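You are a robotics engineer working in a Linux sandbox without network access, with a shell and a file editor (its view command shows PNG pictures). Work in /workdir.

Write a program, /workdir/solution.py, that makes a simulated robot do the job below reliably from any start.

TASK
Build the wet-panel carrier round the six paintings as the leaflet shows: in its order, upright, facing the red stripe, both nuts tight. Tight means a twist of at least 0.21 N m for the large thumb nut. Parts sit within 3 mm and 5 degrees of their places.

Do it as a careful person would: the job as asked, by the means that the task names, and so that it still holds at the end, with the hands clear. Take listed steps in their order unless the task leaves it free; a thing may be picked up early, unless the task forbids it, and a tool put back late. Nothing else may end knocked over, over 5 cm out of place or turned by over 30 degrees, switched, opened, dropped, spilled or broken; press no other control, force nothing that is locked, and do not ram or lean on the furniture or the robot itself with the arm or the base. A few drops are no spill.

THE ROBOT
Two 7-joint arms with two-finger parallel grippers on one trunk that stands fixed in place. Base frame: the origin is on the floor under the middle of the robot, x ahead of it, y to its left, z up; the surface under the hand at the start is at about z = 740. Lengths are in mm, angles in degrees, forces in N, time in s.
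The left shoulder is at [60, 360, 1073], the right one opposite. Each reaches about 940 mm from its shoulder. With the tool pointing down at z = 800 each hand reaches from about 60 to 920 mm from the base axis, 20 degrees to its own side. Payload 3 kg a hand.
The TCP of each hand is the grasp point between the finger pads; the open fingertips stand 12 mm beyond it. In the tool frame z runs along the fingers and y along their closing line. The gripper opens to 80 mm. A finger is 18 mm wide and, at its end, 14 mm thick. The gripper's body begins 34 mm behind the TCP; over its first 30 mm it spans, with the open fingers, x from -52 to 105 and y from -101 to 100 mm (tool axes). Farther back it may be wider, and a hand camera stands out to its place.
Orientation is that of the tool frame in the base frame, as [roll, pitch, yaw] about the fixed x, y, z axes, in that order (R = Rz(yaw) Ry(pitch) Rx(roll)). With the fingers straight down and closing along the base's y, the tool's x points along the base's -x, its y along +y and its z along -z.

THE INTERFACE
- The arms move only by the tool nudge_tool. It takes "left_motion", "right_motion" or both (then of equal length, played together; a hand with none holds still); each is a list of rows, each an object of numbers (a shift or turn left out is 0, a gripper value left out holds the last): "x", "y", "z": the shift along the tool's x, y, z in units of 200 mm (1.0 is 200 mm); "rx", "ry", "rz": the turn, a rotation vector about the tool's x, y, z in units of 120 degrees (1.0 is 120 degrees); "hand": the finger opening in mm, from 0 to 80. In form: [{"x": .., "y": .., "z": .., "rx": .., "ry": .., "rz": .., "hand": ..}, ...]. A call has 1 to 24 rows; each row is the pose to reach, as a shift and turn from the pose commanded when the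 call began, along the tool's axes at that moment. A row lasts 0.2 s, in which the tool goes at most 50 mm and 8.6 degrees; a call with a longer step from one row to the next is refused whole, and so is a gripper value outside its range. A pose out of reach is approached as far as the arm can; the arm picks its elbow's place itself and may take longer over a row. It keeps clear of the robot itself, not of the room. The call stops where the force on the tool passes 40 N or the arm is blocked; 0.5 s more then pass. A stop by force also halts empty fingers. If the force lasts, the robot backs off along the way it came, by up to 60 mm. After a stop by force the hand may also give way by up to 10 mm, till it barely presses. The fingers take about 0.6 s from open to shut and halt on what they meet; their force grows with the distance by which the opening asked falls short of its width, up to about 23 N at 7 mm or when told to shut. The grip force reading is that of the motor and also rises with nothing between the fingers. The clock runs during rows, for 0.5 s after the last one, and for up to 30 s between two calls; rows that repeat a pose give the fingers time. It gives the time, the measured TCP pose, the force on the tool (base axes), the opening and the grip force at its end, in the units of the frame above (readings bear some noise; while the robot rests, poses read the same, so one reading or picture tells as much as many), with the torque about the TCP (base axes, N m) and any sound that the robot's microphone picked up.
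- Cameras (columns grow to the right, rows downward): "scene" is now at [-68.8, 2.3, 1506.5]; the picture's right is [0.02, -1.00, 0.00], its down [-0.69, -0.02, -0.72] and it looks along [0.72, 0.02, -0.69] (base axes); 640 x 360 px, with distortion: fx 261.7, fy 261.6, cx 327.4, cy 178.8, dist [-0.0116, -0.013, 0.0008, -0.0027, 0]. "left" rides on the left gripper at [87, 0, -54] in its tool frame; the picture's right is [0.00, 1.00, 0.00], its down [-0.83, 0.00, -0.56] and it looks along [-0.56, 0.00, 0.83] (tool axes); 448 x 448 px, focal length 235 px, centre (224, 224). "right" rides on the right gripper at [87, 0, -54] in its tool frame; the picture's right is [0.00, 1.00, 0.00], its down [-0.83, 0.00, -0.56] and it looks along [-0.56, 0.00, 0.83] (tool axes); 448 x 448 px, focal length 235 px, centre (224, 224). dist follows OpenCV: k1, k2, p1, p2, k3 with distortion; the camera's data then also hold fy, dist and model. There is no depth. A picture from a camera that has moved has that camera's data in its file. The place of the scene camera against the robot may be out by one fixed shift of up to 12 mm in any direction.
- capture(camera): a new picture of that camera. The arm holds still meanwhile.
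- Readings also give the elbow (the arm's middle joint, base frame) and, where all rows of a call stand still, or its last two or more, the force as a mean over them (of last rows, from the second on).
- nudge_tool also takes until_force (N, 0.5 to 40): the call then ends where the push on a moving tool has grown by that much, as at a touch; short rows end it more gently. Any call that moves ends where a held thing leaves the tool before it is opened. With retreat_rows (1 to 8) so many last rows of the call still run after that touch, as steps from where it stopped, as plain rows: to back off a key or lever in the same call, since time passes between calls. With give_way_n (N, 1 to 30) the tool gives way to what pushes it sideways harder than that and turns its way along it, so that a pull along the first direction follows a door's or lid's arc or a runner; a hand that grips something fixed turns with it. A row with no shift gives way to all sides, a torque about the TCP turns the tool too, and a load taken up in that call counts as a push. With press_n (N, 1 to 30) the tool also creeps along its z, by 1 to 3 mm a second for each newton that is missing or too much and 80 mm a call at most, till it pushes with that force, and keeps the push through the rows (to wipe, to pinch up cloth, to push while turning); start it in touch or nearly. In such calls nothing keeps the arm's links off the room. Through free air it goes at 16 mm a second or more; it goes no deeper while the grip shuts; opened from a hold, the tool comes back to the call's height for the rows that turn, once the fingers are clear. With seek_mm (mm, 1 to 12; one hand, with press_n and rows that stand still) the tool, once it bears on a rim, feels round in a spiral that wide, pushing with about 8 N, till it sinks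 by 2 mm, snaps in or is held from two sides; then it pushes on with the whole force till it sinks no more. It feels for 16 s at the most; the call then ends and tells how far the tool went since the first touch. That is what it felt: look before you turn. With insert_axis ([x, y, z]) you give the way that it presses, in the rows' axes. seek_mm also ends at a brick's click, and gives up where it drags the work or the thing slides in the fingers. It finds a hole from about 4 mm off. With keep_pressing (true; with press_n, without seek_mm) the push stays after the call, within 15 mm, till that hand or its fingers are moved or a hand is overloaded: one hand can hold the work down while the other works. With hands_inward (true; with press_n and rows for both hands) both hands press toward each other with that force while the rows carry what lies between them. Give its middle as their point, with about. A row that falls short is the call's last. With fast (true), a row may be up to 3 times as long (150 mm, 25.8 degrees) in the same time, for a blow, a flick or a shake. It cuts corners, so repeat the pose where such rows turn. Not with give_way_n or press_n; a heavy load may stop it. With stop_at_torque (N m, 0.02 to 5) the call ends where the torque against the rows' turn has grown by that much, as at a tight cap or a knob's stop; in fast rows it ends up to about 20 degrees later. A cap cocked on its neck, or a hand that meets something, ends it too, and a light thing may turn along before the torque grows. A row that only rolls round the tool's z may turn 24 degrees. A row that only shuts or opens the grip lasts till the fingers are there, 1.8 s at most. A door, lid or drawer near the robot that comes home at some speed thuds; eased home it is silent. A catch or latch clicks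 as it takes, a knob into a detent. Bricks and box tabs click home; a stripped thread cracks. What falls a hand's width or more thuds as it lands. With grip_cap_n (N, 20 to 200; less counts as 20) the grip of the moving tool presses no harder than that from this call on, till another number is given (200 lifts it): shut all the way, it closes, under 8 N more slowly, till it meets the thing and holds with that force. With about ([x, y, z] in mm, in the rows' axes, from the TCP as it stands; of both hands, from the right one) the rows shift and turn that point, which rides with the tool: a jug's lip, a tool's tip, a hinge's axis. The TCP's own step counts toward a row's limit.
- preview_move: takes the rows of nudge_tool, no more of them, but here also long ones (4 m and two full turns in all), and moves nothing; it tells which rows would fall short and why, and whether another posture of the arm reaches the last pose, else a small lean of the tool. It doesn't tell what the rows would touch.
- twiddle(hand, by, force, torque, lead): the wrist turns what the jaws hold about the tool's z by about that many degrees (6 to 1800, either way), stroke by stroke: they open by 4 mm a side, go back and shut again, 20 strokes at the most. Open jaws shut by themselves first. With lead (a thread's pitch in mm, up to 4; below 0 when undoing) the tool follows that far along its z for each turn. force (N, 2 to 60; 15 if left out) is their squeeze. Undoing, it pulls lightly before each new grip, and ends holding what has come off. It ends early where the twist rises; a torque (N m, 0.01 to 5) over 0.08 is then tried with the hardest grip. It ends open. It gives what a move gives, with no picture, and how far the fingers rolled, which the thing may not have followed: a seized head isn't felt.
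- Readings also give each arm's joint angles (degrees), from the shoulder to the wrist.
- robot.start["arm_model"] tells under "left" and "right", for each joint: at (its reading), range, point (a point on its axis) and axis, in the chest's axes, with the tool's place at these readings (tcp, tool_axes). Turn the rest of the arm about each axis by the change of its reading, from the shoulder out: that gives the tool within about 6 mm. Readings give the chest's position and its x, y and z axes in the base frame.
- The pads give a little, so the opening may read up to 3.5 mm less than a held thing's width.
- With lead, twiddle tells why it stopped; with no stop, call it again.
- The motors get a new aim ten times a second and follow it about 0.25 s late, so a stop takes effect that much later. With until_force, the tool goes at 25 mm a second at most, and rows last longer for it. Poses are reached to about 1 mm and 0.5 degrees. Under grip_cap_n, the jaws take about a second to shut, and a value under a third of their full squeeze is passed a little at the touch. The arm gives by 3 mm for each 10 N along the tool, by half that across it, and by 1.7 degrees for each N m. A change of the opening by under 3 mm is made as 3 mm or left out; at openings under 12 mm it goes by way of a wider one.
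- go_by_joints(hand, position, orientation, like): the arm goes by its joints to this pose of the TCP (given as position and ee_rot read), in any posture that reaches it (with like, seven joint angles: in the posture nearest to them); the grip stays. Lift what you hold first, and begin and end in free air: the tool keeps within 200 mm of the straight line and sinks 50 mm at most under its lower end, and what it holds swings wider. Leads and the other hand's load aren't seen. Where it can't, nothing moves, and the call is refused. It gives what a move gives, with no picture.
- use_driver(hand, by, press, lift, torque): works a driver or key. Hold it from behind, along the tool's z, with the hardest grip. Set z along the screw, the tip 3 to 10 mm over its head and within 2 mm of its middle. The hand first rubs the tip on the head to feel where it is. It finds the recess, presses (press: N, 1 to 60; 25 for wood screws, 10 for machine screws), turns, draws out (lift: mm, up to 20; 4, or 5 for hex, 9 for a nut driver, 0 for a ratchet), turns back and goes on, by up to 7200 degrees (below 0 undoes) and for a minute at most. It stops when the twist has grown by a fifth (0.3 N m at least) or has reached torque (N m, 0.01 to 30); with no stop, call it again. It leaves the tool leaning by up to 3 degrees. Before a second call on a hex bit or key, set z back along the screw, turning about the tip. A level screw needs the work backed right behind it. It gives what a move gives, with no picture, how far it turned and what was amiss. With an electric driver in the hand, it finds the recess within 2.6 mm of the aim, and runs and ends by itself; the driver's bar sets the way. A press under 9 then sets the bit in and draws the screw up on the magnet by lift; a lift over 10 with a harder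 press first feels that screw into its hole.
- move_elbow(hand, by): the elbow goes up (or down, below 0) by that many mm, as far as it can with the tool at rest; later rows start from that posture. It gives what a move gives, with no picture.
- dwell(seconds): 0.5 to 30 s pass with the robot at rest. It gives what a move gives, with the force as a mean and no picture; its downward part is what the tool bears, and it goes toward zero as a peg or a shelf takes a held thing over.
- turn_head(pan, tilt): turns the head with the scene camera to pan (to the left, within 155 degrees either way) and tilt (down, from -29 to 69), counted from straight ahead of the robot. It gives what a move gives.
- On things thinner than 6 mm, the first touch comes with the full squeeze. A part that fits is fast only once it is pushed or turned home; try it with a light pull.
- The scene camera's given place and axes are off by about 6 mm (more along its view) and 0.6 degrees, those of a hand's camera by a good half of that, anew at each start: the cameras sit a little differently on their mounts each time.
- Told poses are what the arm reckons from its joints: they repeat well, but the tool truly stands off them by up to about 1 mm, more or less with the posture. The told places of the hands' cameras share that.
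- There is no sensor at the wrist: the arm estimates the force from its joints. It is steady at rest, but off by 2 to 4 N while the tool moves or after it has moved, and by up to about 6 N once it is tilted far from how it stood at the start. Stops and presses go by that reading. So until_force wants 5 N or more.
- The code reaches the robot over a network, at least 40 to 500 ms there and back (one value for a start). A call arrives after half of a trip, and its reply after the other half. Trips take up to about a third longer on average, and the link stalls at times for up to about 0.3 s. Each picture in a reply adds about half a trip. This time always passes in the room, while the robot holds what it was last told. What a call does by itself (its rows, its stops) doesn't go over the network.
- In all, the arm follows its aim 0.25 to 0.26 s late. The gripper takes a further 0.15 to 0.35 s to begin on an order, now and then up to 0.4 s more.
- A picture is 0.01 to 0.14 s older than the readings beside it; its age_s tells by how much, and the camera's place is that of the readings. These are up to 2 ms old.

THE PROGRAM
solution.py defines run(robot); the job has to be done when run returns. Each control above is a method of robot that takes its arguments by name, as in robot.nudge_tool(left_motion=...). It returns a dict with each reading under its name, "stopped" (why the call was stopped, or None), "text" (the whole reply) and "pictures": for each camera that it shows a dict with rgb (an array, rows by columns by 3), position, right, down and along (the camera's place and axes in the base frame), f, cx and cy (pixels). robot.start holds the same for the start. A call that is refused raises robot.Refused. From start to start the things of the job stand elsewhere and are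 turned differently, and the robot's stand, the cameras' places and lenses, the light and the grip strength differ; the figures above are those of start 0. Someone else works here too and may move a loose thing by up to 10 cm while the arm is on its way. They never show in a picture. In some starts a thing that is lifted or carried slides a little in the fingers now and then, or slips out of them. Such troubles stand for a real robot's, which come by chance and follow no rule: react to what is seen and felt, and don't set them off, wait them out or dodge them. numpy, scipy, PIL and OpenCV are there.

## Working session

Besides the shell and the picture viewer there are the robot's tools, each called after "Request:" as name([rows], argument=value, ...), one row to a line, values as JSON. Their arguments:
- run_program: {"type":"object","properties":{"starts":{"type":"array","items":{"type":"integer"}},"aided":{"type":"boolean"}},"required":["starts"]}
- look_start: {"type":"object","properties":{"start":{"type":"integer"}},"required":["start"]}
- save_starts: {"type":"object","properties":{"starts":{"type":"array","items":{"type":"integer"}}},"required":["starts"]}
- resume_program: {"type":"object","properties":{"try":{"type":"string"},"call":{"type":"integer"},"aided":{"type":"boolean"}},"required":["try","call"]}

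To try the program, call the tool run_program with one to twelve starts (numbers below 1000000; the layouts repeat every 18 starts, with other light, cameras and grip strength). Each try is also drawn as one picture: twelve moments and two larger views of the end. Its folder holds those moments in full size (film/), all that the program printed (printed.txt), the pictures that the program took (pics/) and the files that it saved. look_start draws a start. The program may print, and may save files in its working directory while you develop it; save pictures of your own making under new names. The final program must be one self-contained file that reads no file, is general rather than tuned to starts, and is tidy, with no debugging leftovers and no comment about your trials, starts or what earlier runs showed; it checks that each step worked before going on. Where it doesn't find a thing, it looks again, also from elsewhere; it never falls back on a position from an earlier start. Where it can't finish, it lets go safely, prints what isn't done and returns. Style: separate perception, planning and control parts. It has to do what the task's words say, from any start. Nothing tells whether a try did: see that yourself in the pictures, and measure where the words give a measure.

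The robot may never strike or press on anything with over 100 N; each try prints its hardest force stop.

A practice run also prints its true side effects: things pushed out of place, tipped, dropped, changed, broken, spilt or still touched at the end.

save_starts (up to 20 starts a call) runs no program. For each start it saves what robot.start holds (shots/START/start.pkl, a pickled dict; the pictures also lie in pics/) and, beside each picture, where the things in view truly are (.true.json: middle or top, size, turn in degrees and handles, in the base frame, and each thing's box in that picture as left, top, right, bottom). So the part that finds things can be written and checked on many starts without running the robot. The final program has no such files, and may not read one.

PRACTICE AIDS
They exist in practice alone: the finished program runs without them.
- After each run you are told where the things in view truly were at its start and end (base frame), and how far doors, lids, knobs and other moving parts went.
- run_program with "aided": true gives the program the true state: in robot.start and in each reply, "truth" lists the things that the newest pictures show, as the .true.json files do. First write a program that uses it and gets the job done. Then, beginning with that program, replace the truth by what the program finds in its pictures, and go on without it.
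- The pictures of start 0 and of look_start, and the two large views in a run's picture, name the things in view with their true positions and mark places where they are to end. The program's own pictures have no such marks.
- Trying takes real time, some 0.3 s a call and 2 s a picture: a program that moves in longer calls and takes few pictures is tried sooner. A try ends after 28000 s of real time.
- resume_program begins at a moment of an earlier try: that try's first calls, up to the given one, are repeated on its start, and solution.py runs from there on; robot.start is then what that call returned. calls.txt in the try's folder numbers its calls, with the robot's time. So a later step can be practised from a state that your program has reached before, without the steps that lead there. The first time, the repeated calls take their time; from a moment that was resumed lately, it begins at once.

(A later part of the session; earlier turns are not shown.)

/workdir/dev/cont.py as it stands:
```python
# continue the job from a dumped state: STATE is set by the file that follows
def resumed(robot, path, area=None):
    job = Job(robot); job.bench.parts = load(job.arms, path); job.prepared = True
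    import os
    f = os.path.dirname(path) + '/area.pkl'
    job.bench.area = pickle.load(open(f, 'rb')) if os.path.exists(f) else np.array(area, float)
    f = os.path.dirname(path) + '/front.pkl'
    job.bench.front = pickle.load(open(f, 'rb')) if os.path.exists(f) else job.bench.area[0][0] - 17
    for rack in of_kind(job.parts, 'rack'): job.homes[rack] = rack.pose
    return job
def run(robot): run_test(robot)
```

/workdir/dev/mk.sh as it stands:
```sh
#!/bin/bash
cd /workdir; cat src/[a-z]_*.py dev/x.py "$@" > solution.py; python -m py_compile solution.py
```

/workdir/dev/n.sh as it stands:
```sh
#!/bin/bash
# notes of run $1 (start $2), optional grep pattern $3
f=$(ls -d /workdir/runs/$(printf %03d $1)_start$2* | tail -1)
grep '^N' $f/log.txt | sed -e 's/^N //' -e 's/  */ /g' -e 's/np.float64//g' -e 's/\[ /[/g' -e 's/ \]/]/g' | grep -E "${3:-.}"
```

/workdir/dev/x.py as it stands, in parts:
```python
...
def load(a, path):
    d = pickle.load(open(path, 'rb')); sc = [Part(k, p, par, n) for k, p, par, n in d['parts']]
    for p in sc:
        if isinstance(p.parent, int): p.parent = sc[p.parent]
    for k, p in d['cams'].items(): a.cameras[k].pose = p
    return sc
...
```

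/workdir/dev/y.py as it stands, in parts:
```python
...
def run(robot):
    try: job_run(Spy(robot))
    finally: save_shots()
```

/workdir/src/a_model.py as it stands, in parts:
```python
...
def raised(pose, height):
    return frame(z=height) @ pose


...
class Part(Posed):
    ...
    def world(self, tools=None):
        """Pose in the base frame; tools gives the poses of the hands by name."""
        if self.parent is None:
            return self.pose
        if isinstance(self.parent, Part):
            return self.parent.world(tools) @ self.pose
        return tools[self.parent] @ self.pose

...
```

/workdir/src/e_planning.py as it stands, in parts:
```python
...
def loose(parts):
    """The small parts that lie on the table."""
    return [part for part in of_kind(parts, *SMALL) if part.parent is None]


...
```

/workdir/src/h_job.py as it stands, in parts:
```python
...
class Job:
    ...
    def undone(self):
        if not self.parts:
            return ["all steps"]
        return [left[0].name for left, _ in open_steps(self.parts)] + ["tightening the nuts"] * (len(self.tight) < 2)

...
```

```bash
cd /workdir/dev; cat e72.py; cat x.py | sed -n 1,200p; ./n.sh 64 196 | tail -60 | cut -c1-220 | head -40
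```

```text
def test(robot):
    a = Arms(robot)
    for h in HANDS: a.move(h, raised(a.tools[h], 1100 - a.tools[h][2, 3]), PARK[h])
    sc = truth_scene(3); fl = floor_of(sc); h = 'left'
    room = lambda h: Room(h, sc, a.tools, a.gaps)
    log(desc(fl.pose))
    for name, pose in (('table', tool_pose(620, 560, 790, 160, -62)), ('table', tool_pose(620, 560, 790, 160, -50)),
                       ('bar', tool_pose(490, -62, 795, 200, -62))):
        try: a.travel(room(h), raised(pose, 120), 20); a.move(h, pose, step=15.)
        except Trouble as t: log(name, t); continue
        a.rest(); a.feel(h, raised(pose, -55), 7.0, 2.0); a.rest(); T = a.tools[h]
        log('N', name, desc(T), 'block', apply(T, [(-52, 0, -44), (-52, 0, -84)]), 'tip', apply(T, (-9.2, 0, 12)), a.reply[h + '_contact_force'], a.reply[h + '_moment'])
        a.move(h, raised(pose, 120))
# ---- development harness (never part of the final file)
import pickle, time
np.set_printoptions(precision=2, suppress=True, linewidth=200)
SHOTS = []
def log(*a):
    open('log.txt', 'a').write(' '.join(map(str, a)) + '\n')
def desc(T):
    e = Rotation.from_matrix(T[:3, :3]).as_euler('xyz', degrees=True)
    return '(%.2f %.2f %.2f | yaw %.2f p %.2f r %.2f)' % (*T[:3, 3], e[2], e[1], e[0])
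class Spy:
    def __init__(s, robot): s.r = robot; s.start = robot.start; 'arm_model' in s.start or s.start.update(arm_model=pickle.load(open('/workdir/shots/3/start.pkl', 'rb'))['arm_model']); s.Refused = robot.Refused; s.n = 0; s.last = robot.start; s.start['pictures'] = {**{h: dict(zip(('right', 'down', 'along', 'position'), (frame(*s.start[h + '_position'], *s.start[h + '_ee_rot'][::-1]) @ CAMERA_MOUNT)[:3].T)) for h in HANDS}, **(s.start.get('pictures') or {})}
    def __getattr__(s, name):
        f = getattr(s.r, name)
        def call(**kw):
            s.n += 1
            try: rep = f(**kw)
            except s.Refused as e: log('  #%d REFUSED' % s.n, name, e); raise
            if name == 'capture':
                rep['readings'] = {k: v for k, v in s.last.items() if k not in ('pictures', 'truth', 'text', 'arm_model')}
                SHOTS.append((str(s.n), kw['camera'], rep)); log('  #%d capture %s shot %d' % (s.n, kw['camera'], len(SHOTS) - 1))
            elif name != 'preview_move':
                s.last = rep
                if name != 'dwell':
                    h = kw.get('hand') or ('left' if 'left_motion' in kw else 'right')
                    log('  #%d %s %s' % (s.n, name[:5], h[0]), len(kw.get(h + '_motion', [])), {k: (np.round(v) if k == 'like' else v) for k, v in kw.items() if 'motion' not in k and k not in ('hand', 'position', 'orientation')} or '', rep[h + '_position'], rep[h + '_ee_rot'], 'F', rep[h + '_contact_force'], 'M', rep[h + '_moment'], 'gap', rep[h + '_finger_gap'], 'q', np.round(rep[h + '_joint angles']).astype(int), 't', rep['t'], rep['stopped'] or '')
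                    extra = [l for l in rep['text'].split('\n') if not l.startswith(('t:', 'left_', 'right_', 'chest', 'head', 'left j', 'right j', 'truth', 'stops so far'))]
                    if extra: log('     ', ' | '.join(extra)[:500])
            return rep
        return call
def save_shots(): pickle.dump(SHOTS, open('shots.pkl', 'wb'))
def truth_scene(start):
    import sys; sys.path.insert(0, '/workdir/dev')
    from truth import things
    T = things(start % 18)
    kinds = {'carrier floor': 'floor', 'grooved end wall': 'wall', 'plywood guard': 'guard', 'landscape painting': 'painting', 'clamping bar': 'bar', 'carrying handle': 'handle', 'large thumb nut': 'nut'}
    out = []
    for t in T:
        if t['name'] not in kinds: continue
        k = kinds[t['name']]
        z = t['foot_top_z'][0] + (TENON if k == 'wall' else 0)
        p = Part(k, frame(t['centre'][0], t['centre'][1], z, t['yaw'])); out.append(p)
        if k == 'wall': out.append(Part('stand', frame(t['centre'][0], t['centre'][1], TABLE, t['yaw'])))
        if k == 'guard': out.append(Part('rack', p.pose @ frame(0, -SLOT_Y[0], -SLOT_FLOOR)))
    return out
def survey(a, start):
    sc = truth_scene(start); V = []
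    for h in HANDS: a.move(h, raised(a.tools[h], 1080 - a.tools[h][2, 3]), PARK[h])
    for h in HANDS:
        s = SIDE[h]
        for x, y, z, yaw, pitch in ((480, 520, 1100, -10, -10), (600, 330, 1080, -70, -10), (620, 130, 1100, -30, -20), (600, 130, 1080, 60, -10)):
            a.move(h, tool_pose(x, y * s + 50, z, yaw * s, pitch)); V.append(a.picture(h))
        a.move(h, PARK[h])
    fr = {p: (3, 3, 0, 0, 0, 2) for p in sc}; fr.update({a.cameras[h]: (3, 3, 3, .4, .4, .4) for h in HANDS})
    refine(V, sc, fr, tolerances=(4, 3, 2, 1))
    fr.update({v: VIEW_SLACK for v in V}); refine(V, sc, fr, tolerances=(1, .7))
    for h in HANDS: log(h, to_twist(a.cameras[h].pose))
    return sc
def dump(a, sc, name):
    idx = {p: i for i, p in enumerate(sc)}
    pickle.dump(dict(parts=[(p.kind, p.pose, idx.get(p.parent, p.parent) if p.parent is not None else None, p.name) for p in sc], cams={k: c.pose for k, c in a.cameras.items()}), open(name + '.pkl', 'wb'))
    log('=== dump', name, 'at call', a.robot.n)
def load(a, path):
    d = pickle.load(open(path, 'rb')); sc = [Part(k, p, par, n) for k, p, par, n in d['parts']]
    for p in sc:
        if isinstance(p.parent, int): p.parent = sc[p.parent]
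    for k, p in d['cams'].items(): a.cameras[k].pose = p
    return sc
def run_test(robot):
    try: test(Spy(robot))
    finally: save_shots()
def kind(sc, k, key=lambda p: -p.pose[1, 3]): return sorted([p for p in sc if p.kind == k], key=key)
hold nut k 0 [0.9 0.9] [0.3 0.1 0.2] T d[-0.1 -0.1 -0.3] yaw 82.6 tilt 0
over nut [0.3 0. 0.2 -0. 0.2 -0.] 0.91 base [-0. -0. 0.] T d[-0.1 -0.1 -0.2] yaw 82.6 tilt 0
nutmiss [0.1 0.1 0.2] 0.1
== choice nut left 0.4 (0, 0) call 519
sight nut base [-0.5 -0.4 0.] own [0.84 21.41] T d[1. 0.6 0.] yaw 59.0 tilt 0
hold nut k 0 [0.96 0.96] [0.8 0.5 0.1] T d[2.1 -0.2 0.6] yaw 58.8 tilt 0
!!!! trouble the left hand was stopped on its way ['assemble', 'start_nut', 'reach', 'travel', 'move']
fallen nut True views 12 None [419. -335. 743.] tilt 0 [(15, 0.75), (15, 0.75)] [] T d[-0.1 -0. 3.5] yaw -66.0 tilt 180
survey [] ['floor', (0.72)] ['rack', (0.89)] ['rack', (0.84)] ['stand', (0.92)] ['stand', (0.89)] ['nut', (0.19)] nut 0.52 ['located', (0.56), (30.04)]
 [('floor', 633, 45, 60), ('rack', 522, 301, -81), ('rack', 563, -196, -91), ('stand', 661, 485, -111), ('stand', 573, -381, 102), ('nut', 419, -335, 0), ('leaflet', 873, 0, -89)] [array([-1.94, -1.51, 3.17, -0.35, -0.02
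== choice nut left 6.1 (45, 5) call 586
sight nut base [-1.3 -0.5 0.] own [0.83 21.37] T d[1.2 0.5 3.5] yaw -66.0 tilt 180
hold nut k 0 [0.74 0.74] [0.6 0.2 -0.4] T d[1.9 0.9 4.] yaw -66.0 tilt 180
!!!! trouble the left hand was stopped on its way ['assemble', 'start_nut', 'reach', 'travel', 'move']
fallen nut False views 12 None [418. -336. 743.] tilt 0 [(1, 0.54), (1, 0.52)] [] 
survey ['nut'] ['floor', (0.72)] ['rack', (0.89)] ['rack', (0.86)] ['stand', (0.92)] ['stand', (0.9)] ['nut', (0.12)] nut 0.52 ['located', (0.56), (30.32)]
 [('floor', 633, 45, 60), ('rack', 522, 301, -81), ('rack', 563, -196, -91), ('stand', 661, 485, -111), ('stand', 573, -381, 102), ('nut', 418, -336, 0), ('leaflet', 873, 0, -89)] [array([-1.94, -1.51, 3.17, -0.35, -0.02
survey [] ['floor', (0.73)] ['rack', (0.89)] ['rack', (0.84)] ['stand', (0.92)] ['stand', (0.88)] ['nut', (0.12)] nut 0.59 ['located', (0.61), (55.89)]
 [('floor', 633, 45, 61), ('rack', 522, 301, -81), ('rack', 563, -196, -91), ('stand', 661, 485, -111), ('stand', 573, -381, 102), ('nut', 448, -392, 0), ('leaflet', 873, 0, -89)] [array([-1.94, -1.51, 3.17, -0.35, -0.02
== choice nut right 1.9 (0, 0) call 704
sight nut base [-2.6 -0.4 0.] own [0.7 20.33] 
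held nut k 1 [0.38 0.64] [-0.4 2.9 0.3] T d[1.4 -0.2 2.7] yaw -58.2 tilt 180
!!!! trouble the right hand was stopped on its way ['assemble', 'start_nut', 'reach', 'travel', 'swing']
fallen nut False views 12 None [446. -393. 747.] tilt 0 [(7, 0.79), (7, 0.79)] [] T d[187.3 149.8 20.] yaw 53.0 tilt 180
survey ['nut'] ['floor', (0.72)] ['rack', (0.88)] ['rack', (0.84)] ['stand', (0.92)] ['stand', (0.89)] ['nut', (0.29)] nut 0.48 ['located', (0.62), (6.32)]
 [('floor', 633, 45, 60), ('rack', 522, 301, -81), ('rack', 563, -196, -91), ('stand', 661, 485, -111), ('stand', 573, -381, 102), ('nut', 446, -393, 0), ('leaflet', 873, 0, -89)] [array([-1.94, -1.51, 3.17, -0.35, -0.02
fallen nut True views 24 None [634. -243. 764.] tilt 0 [(16, 0.81), (16, 0.81)] [] T d[-1. -0.1 2.7] yaw 53.0 tilt 180
survey [] ['floor', (0.74)] ['rack', (0.89)] ['rack', (0.82)] ['stand', (0.92)] ['stand', (0.88)] ['nut', (0.29)] nut 0.44 ['located', (0.52), (9.92)]
 [('floor', 633, 45, 60), ('rack', 522, 301, -81), ('rack', 563, -196, -91), ('stand', 661, 485, -111), ('stand', 573, -381, 102), ('nut', 634, -243, 0), ('leaflet', 873, 0, -89)] [array([-1.94, -1.51, 3.17, -0.35, -0.02
== choice nut right 10.5 (165, 5) call 822
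sight nut base [1.1 -0.3 0.] own [0.77 20.79] T d[-2.1 0.2 2.7] yaw 53.0 tilt 180
hold nut k 0 [0.75 0.75] [0. -0. -0.8] T d[-1.6 0.4 2.9] yaw 53.1 tilt 180
hold nut k 0 [0.68 0.68] [0.1 0. 0.3] T d[-0.9 -1.4 2.8] yaw 56.5 tilt 180
over nut [0.1 0. 0. -0. 0.1 -0.] 0.67 base [0.6 0.2 0.2] T d[-0.8 -1.4 2.8] yaw 56.5 tilt 180
nut 0 7.4 9.5
hold nut k 0 [0.59 0.59] [-0.3 0.1 0.6] T d[-2.9 -3. 0.2] yaw 57.5 tilt 180
over nut [-0.1 -0. 0. 0. 0.2 -0.] 0.56 base [0.1 -0.2 0.] T d[-3. -3.1 0.1] yaw 57.5 tilt 180
nut 1 9.2 -6.5
hold nut k 0 [0.63 0.63] [-0.3 0. 0.3] T d[-2.5 -3.8 0.5] yaw 57.5 tilt 180
over nut [-0. -0. 0. 0. 0. -0.] 0.59 base [0.2 -0.2 0.] T d[-2.7 -3.9 0.6] yaw 57.5 tilt 180
```

```bash
cd /workdir/dev; cat nofasten.py; cat > e73.py <<'E'
def test(robot):
    job = resumed(robot, '/workdir/runs/064_start196/c586.pkl')
    nut = loose(job.parts)[0]; job.bench.lost[nut] = raised(nut.world(), 100)
    job.run(); print(job.undone())
E
./mk.sh dev/y.py dev/nofasten.py dev/cont.py dev/e73.py
```

```text
def _nf(self): self.tight = {1, 2}
Job.fasten = _nf
Job.ATTEMPTS = 12
```

Request:
resume_program(try="064_start196", call=586, aided=true)

```text
start 196: the program ran to its end; ended at 1644 s after 460 calls; force stops 0; side effects: none; picture: runs/069_start196/film.png
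truly, at the start (base frame, mm): carrier floor middle [634.0, 46.0, 816.0], turned 61.0 degrees; grooved end wall middle [661.0, 486.0, 805.0], turned -111.0 degrees; plywood guard middle [443.0, 289.0, 763.0], turned -81.0 degrees; grooved end wall middle [573.0, -381.0, 805.0], turned 102.0 degrees; plywood guard middle [483.0, -195.0, 763.0], turned -91.0 degrees; landscape painting middle [583.0, -197.0, 795.0], turned -91.0 degrees; landscape painting middle [482.0, 295.0, 795.0], turned -81.0 degrees; landscape painting middle [643.0, -198.0, 795.0], turned -91.0 degrees; landscape painting middle [601.0, 315.0, 795.0], turned -81.0 degrees; landscape painting middle [523.0, -195.0, 795.0], turned -91.0 degrees; landscape painting middle [541.0, 305.0, 795.0], turned -81.0 degrees; clamping bar middle [384.0, -154.0, 746.0], turned -73.0 degrees; carrying handle middle [359.0, 224.0, 767.0], turned 75.0 degrees; large thumb nut middle [422.0, -309.0, 747.0], turned -121.0 degrees; large thumb nut middle [537.0, -314.0, 747.0], turned 87.0 degrees; slotted drying block middle [563.0, -196.0, 750.0], turned -91.0 degrees
truly, at the end (base frame, mm): carrier floor middle [633.0, 220.0, 816.0], turned 47.0 degrees; grooved end wall middle [581.0, 163.0, 804.0], turned 47.0 degrees; grooved end wall middle [686.0, 278.0, 804.0], turned -133.0 degrees; plywood guard middle [587.0, 264.0, 773.0], turned 47.0 degrees; landscape painting middle [600.0, 252.0, 805.0], turned 47.0 degrees; landscape painting middle [613.0, 239.0, 805.0], turned 47.0 degrees; landscape painting middle [627.0, 227.0, 805.0], turned 47.0 degrees; landscape painting middle [653.0, 203.0, 805.0], turned 47.0 degrees; landscape painting middle [667.0, 191.0, 805.0], turned 47.0 degrees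; clamping bar middle [633.0, 220.0, 865.0], turned -133.0 degrees; carrying handle middle [633.0, 220.0, 898.0], turned 47.0 degrees; large thumb nut middle [413.0, -326.0, 747.0], turned -18.0 degrees; large thumb nut middle [565.0, 146.0, 890.0], turned 18.0 degrees
Trouble: the left hand was stopped on its way
Trouble: the floor isn't where it was
Trouble: can't make out the floor
Trouble: can't make out the floor
['nut', 'tightening the nuts']
```

```bash
cd /workdir/dev; ./n.sh 69 196 | cut -c1-260 | head -80
```

```text
survey [] ['floor', (0.72)] ['rack', (0.91)] ['rack', (0.89)] ['stand', (0.92)] ['stand', (0.9)] ['nut', (0.76)]
 [('floor', 633, 45, 60), ('rack', 522, 301, -81), ('rack', 562, -196, -91), ('stand', 661, 485, -111), ('stand', 573, -381, 102), ('nut', 419, -335, 0), ('leaflet', 873, 0, -89)] [array([-1.94, -1.51, 3.17, -0.35, -0.02, -0.22]), array([-1.08, -0.62, -2.95, -
fallen nut True views 4 None [419. -335. 747.] tilt 180 [(23, 0.74), (10, 0.0)] [] T d[-0.4 -0.3 -0.] yaw -66.1 tilt 180
== rescue call 68 Carry ('left', '(415.03 -331.44 755.13 | yaw 86.13 p 79.94 r -173.96)')
!!!! trouble the left hand was stopped on its way ['recover', 'carry', 'reach', 'travel', 'move']
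fallen nut True views 12 None [416. -337. 743.] tilt 0 [(16, 0.77), (16, 0.76)] [] T d[0.2 -0.2 3.8] yaw -52.0 tilt 180
survey [] ['rack', (0.76)] ['stand', (0.78)] ['floor', (0.73)] ['rack', (0.91)] ['rack', (0.87)] ['stand', (0.92)] ['stand', (0.9)]
 [('floor', 633, 45, 60), ('rack', 522, 301, -80), ('rack', 563, -196, -91), ('stand', 661, 485, -111), ('stand', 573, -381, 102), ('nut', 416, -337, 0), ('leaflet', 873, 0, -89)] [array([-1.94, -1.51, 3.17, -0.35, -0.02, -0.22]), array([-1.08, -0.62, -2.95, -
fallen nut True views 4 None [416. -337. 747.] tilt 180 [(22, 0.74), (10, 0.0)] [] T d[-0.2 -0.1 -0.] yaw -51.9 tilt 180
== rescue call 146 Carry ('left', '(415.03 -331.44 755.09 | yaw 76.81 p 79.98 r 176.86)')
fallen nut True views 4 None [419. -336. 753.] tilt 90 [(14, 0.79), (10, 0.0)] [] T d[-0.7 -0.2 1.2] yaw -2.1 tilt 90
== rescue call 179 Carry ('right', '(412.77 -324.52 740.87 | yaw -150.00 p 0.00 r 10.00)')
fallen nut True views 4 None [413. -326. 747.] tilt 0 [(40, 0.89), (40, 0.88)] [] T d[-1. 0. -0.] yaw -47.8 tilt 0
== choice nut left 0.4 (0, 0) call 212
sight nut base [1.5 -0. 0.] own [0.94 21.21] T d[0.3 0.7 -0.] yaw -47.8 tilt 0
hold nut k 0 [0.99 0.99] [0.6 0.4 -0.1] T d[0.6 0.7 0.5] yaw -48.0 tilt 0
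hold nut k 0 [0.93 0.93] [0.8 0.3 -0.] T d[-0.4 0.8 0.3] yaw -48.4 tilt 0
floor [-1.7 2.5 0.1] 0.21 T d[3. 175.2 -0.5] yaw -13.5 tilt 0
!!!! trouble the floor isn't where it was ['assemble', 'start_nut', 'refit', 'check_floor']
hold nut k 0 [0.99 0.99] [0.7 0.4 -0.] T d[0.4 0.6 0.4] yaw -47.9 tilt 0
hold nut k 0 [0.99 0.99] [0.7 0.4 -0.1] T d[0.9 0.5 0.3] yaw -47.9 tilt 0
hold nut k 0 [0.99 0.99] [0.8 0.4 0.] T d[0.4 0.5 0.5] yaw -47.9 tilt 0
lowered nut -0.1 0.1
survey ['floor'] ['rack', (0.76)] ['stand', (0.82)] ['rack', (0.77)] ['stand', (0.81)] ['rack', (0.78)] ['stand', (0.81)] ['floor', (0.19)] ['rack', (0.27)] ['rack', (0.89)] ['stand', (0.92)] ['stand', (0.91)] ['nut', (0.87)] floor 0.2 ['located', (0.25), (103
 [('floor', 633, 45, 60), ('rack', 522, 301, -80), ('rack', 563, -196, -91), ('stand', 661, 485, -111), ('stand', 573, -381, 102), ('nut', 413, -326, -150), ('leaflet', 873, 0, -89)] [array([-1.94, -1.51, 3.17, -0.35, -0.02, -0.22]), array([-1.08, -0.62, -2.95
survey ['floor'] ['floor', (0.18)] ['rack', (0.27)] ['rack', (0.87)] ['stand', (0.92)] ['stand', (0.89)] ['nut', (0.85)] floor 0.19 ['located', (0.22), (2065.87)]
 [('floor', 633, 45, 60), ('rack', 522, 301, -80), ('rack', 563, -196, -91), ('stand', 661, 485, -111), ('stand', 573, -381, 102), ('nut', 413, -326, -150), ('leaflet', 873, 0, -89)] [array([-1.94, -1.51, 3.17, -0.35, -0.02, -0.22]), array([-1.08, -0.62, -2.95
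!!!! trouble can't make out the floor ['survey']
survey ['floor'] ['floor', (0.19)] ['rack', (0.27)] ['rack', (0.89)] ['stand', (0.93)] ['stand', (0.92)] ['nut', (0.87)] floor 0.21 ['located', (0.25), (1030.04)]
 [('floor', 633, 45, 60), ('rack', 522, 301, -80), ('rack', 563, -196, -91), ('stand', 661, 485, -111), ('stand', 573, -381, 102), ('nut', 413, -326, -150), ('leaflet', 873, 0, -89)] [array([-1.94, -1.51, 3.17, -0.35, -0.02, -0.22]), array([-1.08, -0.62, -2.95
survey ['floor'] ['floor', (0.18)] ['rack', (0.27)] ['rack', (0.87)] ['stand', (0.92)] ['stand', (0.89)] ['nut', (0.86)] floor 0.19 ['located', (0.22), (1992.25)]
 [('floor', 633, 45, 60), ('rack', 522, 301, -80), ('rack', 563, -196, -91), ('stand', 661, 485, -111), ('stand', 573, -381, 102), ('nut', 413, -326, -150), ('leaflet', 873, 0, -89)] [array([-1.94, -1.51, 3.17, -0.35, -0.02, -0.22]), array([-1.08, -0.62, -2.95
!!!! trouble can't make out the floor ['survey']
```

View /workdir/runs/069_start196/film.png

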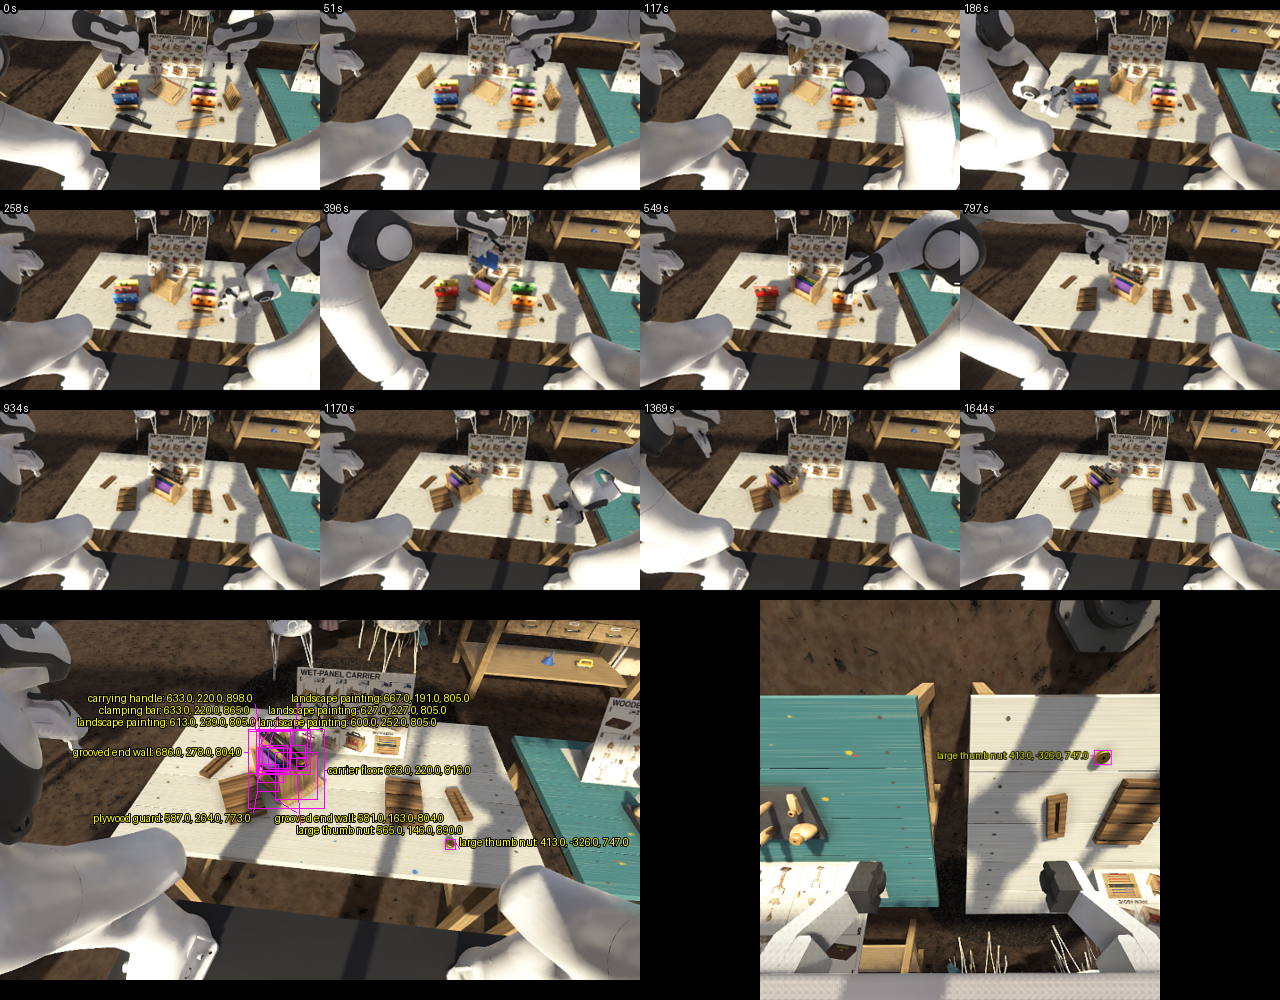

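```bash
cd /workdir/dev; python - <<'E'
import pickle
S=pickle.load(open('../runs/069_start196/shots.pkl','rb'))
for tag,cam,rep in S[:60]:
    f=[t for t in rep.get('truth') or [] if t['name']=='carrier floor']
    if f: print(tag,cam,f[0]['centre'],f[0]['yaw'],end=' | ')
E
echo; grep -n '#' ../runs/069_start196/log.txt | sed -n '/#14[0-9] /,/#216 /p' | grep -v capture | cut -c1-250 | sed -e 's/  */ /g'
```

```text
6 left [634.0, 46.0, 816.0] 61.0 | 10 left [634.0, 46.0, 816.0] 61.0 | 14 left [634.0, 46.0, 816.0] 61.0 | 18 left [634.0, 46.0, 816.0] 61.0 | 22 left [634.0, 46.0, 816.0] 61.0 | 26 left [634.0, 46.0, 816.0] 61.0 | 32 right [634.0, 46.0, 816.0] 61.0 | 36 right [634.0, 46.0, 816.0] 61.0 | 40 right [634.0, 46.0, 816.0] 61.0 | 44 right [634.0, 46.0, 816.0] 61.0 | 48 right [634.0, 46.0, 816.0] 61.0 | 52 right [634.0, 46.0, 816.0] 61.0 | 56 right [634.0, 46.0, 816.0] 61.0 | 60 right [634.0, 46.0, 816.0] 61.0 | 64 right [634.0, 46.0, 816.0] 61.0 | 68 right [634.0, 46.0, 816.0] 61.0 | 84 left [634.0, 46.0, 816.0] 61.0 | 88 left [634.0, 46.0, 816.0] 61.0 | 92 left [634.0, 46.0, 816.0] 61.0 | 96 left [634.0, 46.0, 816.0] 61.0 | 100 left [634.0, 46.0, 816.0] 61.0 | 104 left [634.0, 46.0, 816.0] 61.0 | 110 right [634.0, 46.0, 816.0] 61.0 | 114 right [634.0, 46.0, 816.0] 61.0 | 118 right [634.0, 46.0, 816.0] 61.0 | 122 right [634.0, 46.0, 816.0] 61.0 | 126 right [634.0, 46.0, 816.0] 61.0 | 130 right [634.0, 46.0, 816.0] 61.0 | 134 right [634.0, 46.0, 816.0] 61.0 | 138 right [634.0, 46.0, 816.0] 61.0 | 142 right [634.0, 46.0, 816.0] 61.0 | 146 right [634.0, 46.0, 816.0] 61.0 | 167 right [633.0, 220.0, 816.0] 47.0 | 171 right [633.0, 220.0, 816.0] 47.0 | 175 right [633.0, 220.0, 816.0] 47.0 | 179 right [633.0, 220.0, 816.0] 47.0 | 200 right [633.0, 220.0, 816.0] 47.0 | 204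 right [633.0, 220.0, 816.0] 47.0 | 208 right [633.0, 220.0, 816.0] 47.0 | 212 right [633.0, 220.0, 816.0] 47.0 | 218 left [633.0, 220.0, 816.0] 47.0 | 224 left [633.0, 220.0, 816.0] 47.0 | 230 left [633.0, 220.0, 816.0] 47.0 | 236 left [633.0, 220.0, 816.0] 47.0 | 239 left [633.0, 220.0, 816.0] 47.0 | 243 left [633.0, 220.0, 816.0] 47.0 | 252 left [633.0, 220.0, 816.0] 47.0 | 256 left [633.0, 220.0, 816.0] 47.0 | 260 left [633.0, 220.0, 816.0] 47.0 | 264 left [633.0, 220.0, 816.0] 47.0 | 268 left [633.0, 220.0, 816.0] 47.0 | 272 left [633.0, 220.0, 816.0] 47.0 | 278 right [633.0, 220.0, 816.0] 47.0 | 282 right [633.0, 220.0, 816.0] 47.0 | 286 right [633.0, 220.0, 816.0] 47.0 | 290 right [633.0, 220.0, 816.0] 47.0 | 294 right [633.0, 220.0, 816.0] 47.0 | 298 right [633.0, 220.0, 816.0] 47.0 | 304 left [633.0, 220.0, 816.0] 47.0 | 308 left [633.0, 220.0, 816.0] 47.0 | 
120: #140 nudge r 1 [416.1, -394.3, 884.8] [179.8, 3.9, -90.1] F [0.5, 0.7, -0.5] M [-0.31, 0.16, -0.05] gap 79.9 q [ -5 -10 -1 163 8 28 -103] t 1056.8 
122: #143 go_by r 0 {'like': array([ 3., -1., 0., 151., 0., 33., -177.])} [473.6, -337.0, 884.8] [180.0, 3.7, 0.3] F [-1.5, -1.1, -0.1] M [-0.21, -0.32, -0.2] gap 79.9 q [ 5 -1 -2 151 0 33 -177] t 1060.5 
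123: #144 nudge r 1 [473.5, -337.1, 884.8] [-180.0, 3.7, 0.1] F [-1.5, -1.1, -0.1] M [-0.21, -0.31, -0.19] gap 79.9 q [ 5 -1 -2 151 0 33 -177] t 1061.3 
128: #147 go_by r 0 {'like': array([-44., -32., 0., 146., -0., 66., -44.])} [329.8, -619.7, 1100.0] [-179.8, -0.1, 179.9] F [0.3, -0.2, -1.5] M [-0.12, -0.04, -0.21] gap 79.9 q [-42 -32 -2 146 -1 66 -43] t 1079.7 
129: #148 nudge r 1 [329.9, -619.8, 1099.9] [-179.7, -0.1, 180.0] F [0.4, -0.1, -1.3] M [-0.17, -0.03, -0.2] gap 79.9 q [-42 -32 -2 146 -1 66 -43] t 1080.5 
130: #149 go_by l 0 {'like': array([ 69., 49., 0., 77., -38., 50., 94.])} [390.4, -336.9, 879.3] [179.9, 30.0, -179.7] F [-1.0, -1.2, 0.8] M [0.0, -0.04, 0.12] gap 79.9 q [ 70 49 0 77 -38 50 93] t 1085.0 
131: #150 nudge l 2 [390.9, -337.6, 800.1] [179.9, 30.0, -179.7] F [-0.8, -0.1, 2.5] M [-0.14, 0.05, 0.1] gap 40.0 q [ 70 58 -2 74 -39 45 97] t 1085.9 
132: #151 nudge l 17 {'until_force': 9.0} [416.2, -336.7, 756.7] [179.9, 30.0, -179.7] F [-2.9, -0.4, 2.0] M [-0.13, -0.09, 0.06] gap 40.0 q [ 69 65 -3 67 -38 43 95] t 1089.9 
133: #152 nudge l 1 [416.1, -336.8, 756.2] [179.9, 30.0, -179.7] F [-3.6, -0.4, 2.0] M [-0.15, -0.2, -0.08] gap 27.0 q [ 69 65 -3 67 -38 43 95] t 1091.0 
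134: #153 nudge l 2 {'until_force': 20.0} [416.2, -336.8, 766.2] [179.9, 30.0, -179.7] F [-1.1, -0.6, -1.4] M [-0.07, -0.19, -0.08] gap 27.0 q [ 69 63 -3 68 -38 44 95] t 1092.0 
135: #154 nudge l 4 [416.3, -336.4, 925.7] [179.8, 29.9, -179.7] F [-2.5, -2.2, 1.5] M [0.09, -0.12, 0.23] gap 27.0 q [ 68 47 0 74 -35 53 88] t 1093.6 
136: #155 go_by l 0 {'like': array([ 9., 68., 62., 95., -44., 13., -208.])} [416.5, -329.1, 927.2] [-179.7, -50.0, -100.4] F [-0.7, -1.9, -2.5] M [0.01, -0.05, -0.15] gap 27.0 q [ 8 69 62 95 -46 14 -207] t 1101.6 
137: #156 nudge l 3 [415.8, -329.2, 825.4] [-179.7, -50.1, -100.4] F [0.3, -1.4, -1.1] M [0.07, 0.04, 0.0] gap 27.0 q [ 10 84 61 88 -61 13 -204] t 1102.8 
138: #157 nudge l 22 {'until_force': 6.0} [415.5, -329.3, 761.7] [-179.8, -50.0, -100.3] F [-0.3, -0.9, 0.4] M [0.18, -0.08, -0.02] gap 27.0 q [ 13 91 59 82 -61 11 -209] t 1107.7 
139: #158 nudge l 3 {'until_force': 6.0} [415.6, -329.6, 754.9] [-179.8, -50.2, -100.3] F [-1.3, -0.9, 4.0] M [0.14, 0.08, -0.03] gap 26.6 q [ 13 92 60 81 -61 11 -210] t 1108.9 
140: #159 nudge l 1 [415.6, -329.6, 754.9] [-179.8, -50.0, -100.3] F [-0.4, -1.7, 0.0] M [0.16, 0.01, -0.03] gap 40.0 q [ 13 92 59 81 -61 11 -209] t 1110.5 
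141: #160 nudge l 5 [421.6, -291.5, 784.6] [-179.7, -50.0, -100.4] F [1.3, -1.8, -2.0] M [-0.07, -0.02, -0.19] gap 40.0 q [ 6 86 58 92 -63 9 -206] t 1112.0 
142: #161 nudge l 2 [421.8, -291.4, 864.3] [-179.8, -49.9, -100.3] F [-0.2, -1.4, -1.0] M [0.06, -0.03, -0.12] gap 40.0 q [ 2 78 63 98 -62 13 -202] t 1113.1 
143: #162 go_by l 0 {'like': array([-44., -32., 0., 146., -0., 66., -44.])} [329.7, 620.0, 1100.2] [-179.8, -0.1, 179.9] F [1.2, -0.1, -0.4] M [0.07, 0.03, 0.12] gap 40.0 q [-43 -32 -1 146 0 67 -44] t 1118.6 
144: #163 nudge l 1 [330.1, 619.9, 1100.2] [-179.8, -0.2, 179.8] F [1.2, -0.1, -0.4] M [0.06, 0.03, 0.12] gap 40.0 q [-43 -32 -1 146 0 67 -44] t 1119.3 
145: #164 go_by r 0 {'like': array([ 13., -11., 0., 162., -7., 30., 110.])} [414.0, -280.6, 895.0] [180.0, 4.0, 89.8] F [0.6, -1.4, -1.1] M [-0.04, -0.16, -0.02] gap 79.9 q [ 12 -11 1 162 -7 30 110] t 1123.7 
146: #165 nudge r 1 [414.2, -280.3, 895.0] [-179.9, 4.0, 89.9] F [0.7, -1.4, -1.3] M [-0.03, -0.13, -0.06] gap 79.9 q [ 12 -11 1 162 -7 30 110] t 1124.4 
148: #168 go_by r 0 {'like': array([ 4., -15., 0., 162., 1., 42., 3.])} [389.9, -338.1, 904.1] [-180.0, -9.3, -179.7] F [1.4, -1.0, -0.6] M [-0.25, 0.13, -0.05] gap 79.9 q [ 4 -15 -1 162 0 42 3] t 1128.9 
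149: #169 nudge r 1 [389.6, -338.1, 904.5] [-180.0, -9.3, -179.8] F [1.1, -0.8, -0.5] M [-0.29, 0.1, -0.07] gap 79.9 q [ 4 -15 -1 162 0 42 3] t 1129.6 
151: #172 go_by r 0 {'like': array([ -6., -13., 0., 164., 8., 30., -103.])} [413.9, -395.8, 895.6] [-180.0, 3.9, -90.1] F [0.4, -0.7, 0.8] M [-0.15, -0.12, -0.07] gap 79.9 q [ -4 -13 -3 164 6 30 -102] t 1134.1 
152: #173 nudge r 1 [413.9, -395.8, 895.6] [-180.0, 3.8, -90.2] F [0.3, -0.7, 0.9] M [-0.16, -0.12, -0.07] gap 79.9 q [ -4 -13 -3 164 6 30 -102] t 1134.9 
154: #176 go_by r 0 {'like': array([ 3., -3., 0., 151., 0., 35., -177.])} [471.7, -337.7, 895.8] [180.0, 3.7, 0.1] F [0.3, -0.5, -2.1] M [-0.26, 0.12, 0.02] gap 79.9 q [ 8 -3 -5 151 0 35 -177] t 1138.5 
155: #177 nudge r 1 [471.5, -337.9, 895.6] [180.0, 3.7, -0.1] F [0.1, -0.3, -2.1] M [-0.28, 0.1, 0.03] gap 79.9 q [ 8 -3 -5 151 0 35 -177] t 1139.3 
160: #180 go_by r 0 {'like': array([ -8., 1., 0., 159., 58., 36., -143.])} [414.0, -367.6, 843.9] [-179.7, 30.1, -97.7] F [-1.3, 0.5, 0.4] M [-0.24, 0.08, -0.1] gap 79.9 q [ 3 0 -11 159 59 36 -143] t 1169.5 
161: #181 nudge r 1 [414.0, -366.9, 803.7] [-179.7, 30.1, -97.8] F [-2.1, 0.6, 0.3] M [-0.28, -0.29, -0.17] gap 40.0 q [ 3 9 -10 156 69 34 -153] t 1170.8 
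162: #182 nudge r 17 {'until_force': 9.0} [417.5, -341.9, 760.5] [-179.7, 30.1, -97.9] F [-2.3, 0.5, 1.4] M [-0.24, -0.21, -0.08] gap 40.0 q [ 4 19 -6 152 81 32 -162] t 1174.8 
163: #183 nudge r 1 [417.7, -342.0, 760.5] [179.9, 30.0, -98.0] F [-2.2, 0.5, 0.3] M [-0.32, -0.15, -0.09] gap 26.6 q [ 4 19 -6 152 81 32 -161] t 1175.9 
164: #184 nudge r 2 {'until_force': 20.0} [418.0, -341.8, 770.2] [179.9, 30.0, -98.0] F [-2.0, 0.7, -1.3] M [-0.28, -0.27, -0.37] gap 26.6 q [ 4 17 -6 153 79 32 -159] t 1176.9 
165: #185 nudge r 2 [417.5, -342.4, 850.4] [179.8, 30.0, -98.1] F [-1.1, -0.7, -1.0] M [-0.08, -0.1, -0.17] gap 26.6 q [ 5 -1 -8 159 60 35 -140] t 1177.9 
166: #186 REFUSED go_by_joints it found no way there; nothing moved
167: #187 nudge r 1 [418.0, -342.5, 811.3] [180.0, 30.1, -98.0] F [-0.7, 0.7, 0.1] M [-0.31, -0.1, -0.04] gap 26.6 q [ 5 8 -8 156 70 33 -150] t 1179.0 
168: #188 nudge r 21 [415.1, -329.3, 826.1] [179.9, -50.1, 120.4] F [-2.5, 1.0, 2.5] M [-0.56, -0.29, -0.13] gap 26.6 q [ 8 19 -19 140 44 70 14] t 1183.7 
169: #189 nudge r 1 [415.0, -329.4, 826.0] [179.8, -50.1, 120.0] F [-3.1, 1.1, 2.8] M [-0.55, -0.35, -0.12] gap 26.6 q [ 8 18 -19 140 44 69 14] t 1184.5 
170: #190 nudge r 22 {'until_force': 6.0} [415.4, -329.7, 762.2] [179.8, -50.1, 120.0] F [-2.8, 1.3, 2.6] M [-0.43, -0.29, 0.21] gap 26.6 q [ 8 30 -18 137 50 66 7] t 1189.5 
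171: #191 nudge r 3 {'until_force': 6.0} [415.2, -329.3, 755.6] [179.8, -50.1, 120.0] F [-2.4, 1.9, 2.3] M [-0.65, -0.15, 0.08] gap 26.6 q [ 8 31 -17 136 51 66 7] t 1190.9 stopped in row 3 (right hand): the force on the tool changed by as much
173: #192 nudge r 1 [415.3, -329.3, 755.7] [179.8, -50.1, 120.0] F [-2.4, 2.0, 2.3] M [-0.66, -0.14, 0.09] gap 26.6 q [ 8 31 -17 136 51 66 7] t 1191.6 
174: #193 nudge r 1 {'until_force': 6.0} [415.4, -329.4, 755.6] [179.8, -50.1, 120.0] F [-2.2, 1.8, 2.8] M [-0.57, -0.1, 0.1] gap 26.6 q [ 8 31 -17 136 51 66 7] t 1192.6 stopped in row 1 (right hand): the force on the tool changed by as much a
176: #194 nudge r 1 [415.3, -329.3, 755.6] [179.8, -50.1, 120.0] F [-2.4, 1.9, 2.6] M [-0.55, -0.11, 0.1] gap 39.6 q [ 8 31 -17 136 51 66 7] t 1193.6 
177: #195 nudge r 5 [434.5, -363.0, 788.1] [179.8, -50.1, 120.1] F [-3.6, 1.3, 0.7] M [-0.48, 0.04, -0.08] gap 39.6 q [ 6 28 -20 133 45 71 9] t 1195.2 
178: #196 nudge r 1 [434.2, -362.4, 828.1] [179.8, -50.1, 120.0] F [-2.7, 2.1, 2.2] M [-0.54, -0.27, -0.11] gap 39.6 q [ 7 22 -22 135 42 73 13] t 1196.1 
179: #197 go_by r 0 {'like': array([ 15., -10., 0., 162., -8., 29., 112.])} [411.9, -265.8, 889.5] [180.0, 3.9, 89.8] F [-0.8, -0.5, -0.1] M [-0.29, -0.24, 0.01] gap 39.6 q [ 17 -10 -2 162 -8 29 113] t 1199.2 
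180: #198 nudge r 1 [412.0, -265.7, 889.4] [-180.0, 3.9, 89.9] F [-0.7, -0.5, -0.1] M [-0.29, -0.23, 0.02] gap 79.5 q [ 17 -10 -2 162 -8 29 113] t 1200.4 
182: #201 go_by r 0 {'like': array([ 6., -14., 0., 162., 1., 41., 5.])} [388.2, -323.3, 898.4] [179.9, -9.4, 180.0] F [2.0, 0.5, -0.1] M [-0.12, 0.34, -0.11] gap 79.5 q [ 7 -14 -1 162 1 41 5] t 1204.8 
183: #202 nudge r 1 [388.1, -323.3, 898.3] [179.9, -9.4, 180.0] F [2.0, 0.5, -0.1] M [-0.12, 0.34, -0.11] gap 79.5 q [ 7 -14 -1 162 1 41 5] t 1205.6 
185: #205 go_by r 0 {'like': array([ -4., -12., 0., 164., 8., 28., -101.])} [412.1, -380.9, 888.8] [179.8, 3.8, -90.0] F [0.1, -0.2, -0.6] M [-0.32, 0.07, -0.14] gap 79.5 q [ 0 -12 -4 164 6 28 -100] t 1210.0 
186: #206 nudge r 1 [412.1, -380.9, 888.8] [179.8, 3.8, -90.1] F [0.1, -0.2, -0.7] M [-0.32, 0.08, -0.14] gap 79.5 q [ 0 -12 -4 164 6 28 -100] t 1210.8 
188: #209 go_by r 0 {'like': array([ 5., -2., 0., 152., 1., 34., -175.])} [470.4, -323.3, 889.5] [-180.0, 3.8, 0.1] F [0.4, -1.3, -0.8] M [-0.24, -0.01, -0.02] gap 79.5 q [ 8 -2 -3 152 0 34 -175] t 1214.4 
189: #210 nudge r 1 [470.2, -323.5, 889.5] [180.0, 3.8, -0.1] F [0.3, -1.4, -0.8] M [-0.23, 0.0, -0.02] gap 79.5 q [ 8 -2 -3 152 0 34 -175] t 1215.2 
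194: #213 go_by r 0 {'like': array([-44., -32., 0., 146., -0., 66., -44.])} [330.0, -620.2, 1100.3] [179.9, -0.2, -179.9] F [-1.2, -0.3, -0.1] M [-0.05, -0.05, -0.07] gap 79.5 q [-42 -32 -2 145 -1 67 -43] t 1230.0 
195: #214 nudge r 1 [330.0, -620.3, 1100.2] [179.9, -0.2, -179.8] F [-1.1, -0.5, -0.1] M [-0.02, -0.08, -0.07] gap 79.5 q [-42 -32 -2 145 -1 67 -43] t 1230.8 
196: #215 go_by l 0 {'like': array([ 63., 53., 0., 63., -0., 64., -87.])} [412.2, -325.9, 893.6] [-179.9, -0.2, 29.9] F [-0.1, 0.8, 0.7] M [-0.03, -0.03, -0.07] gap 40.0 q [ 62 53 2 63 -2 64 -86] t 1234.7 
197: #216 nudge l 2 [413.0, -326.2, 814.4] [180.0, -0.1, 30.0] F [0.2, -0.6, 1.1] M [0.12, 0.01, 0.04] gap 43.7 q [ 61 60 2 62 -3 58 -86] t 1236.1 
```

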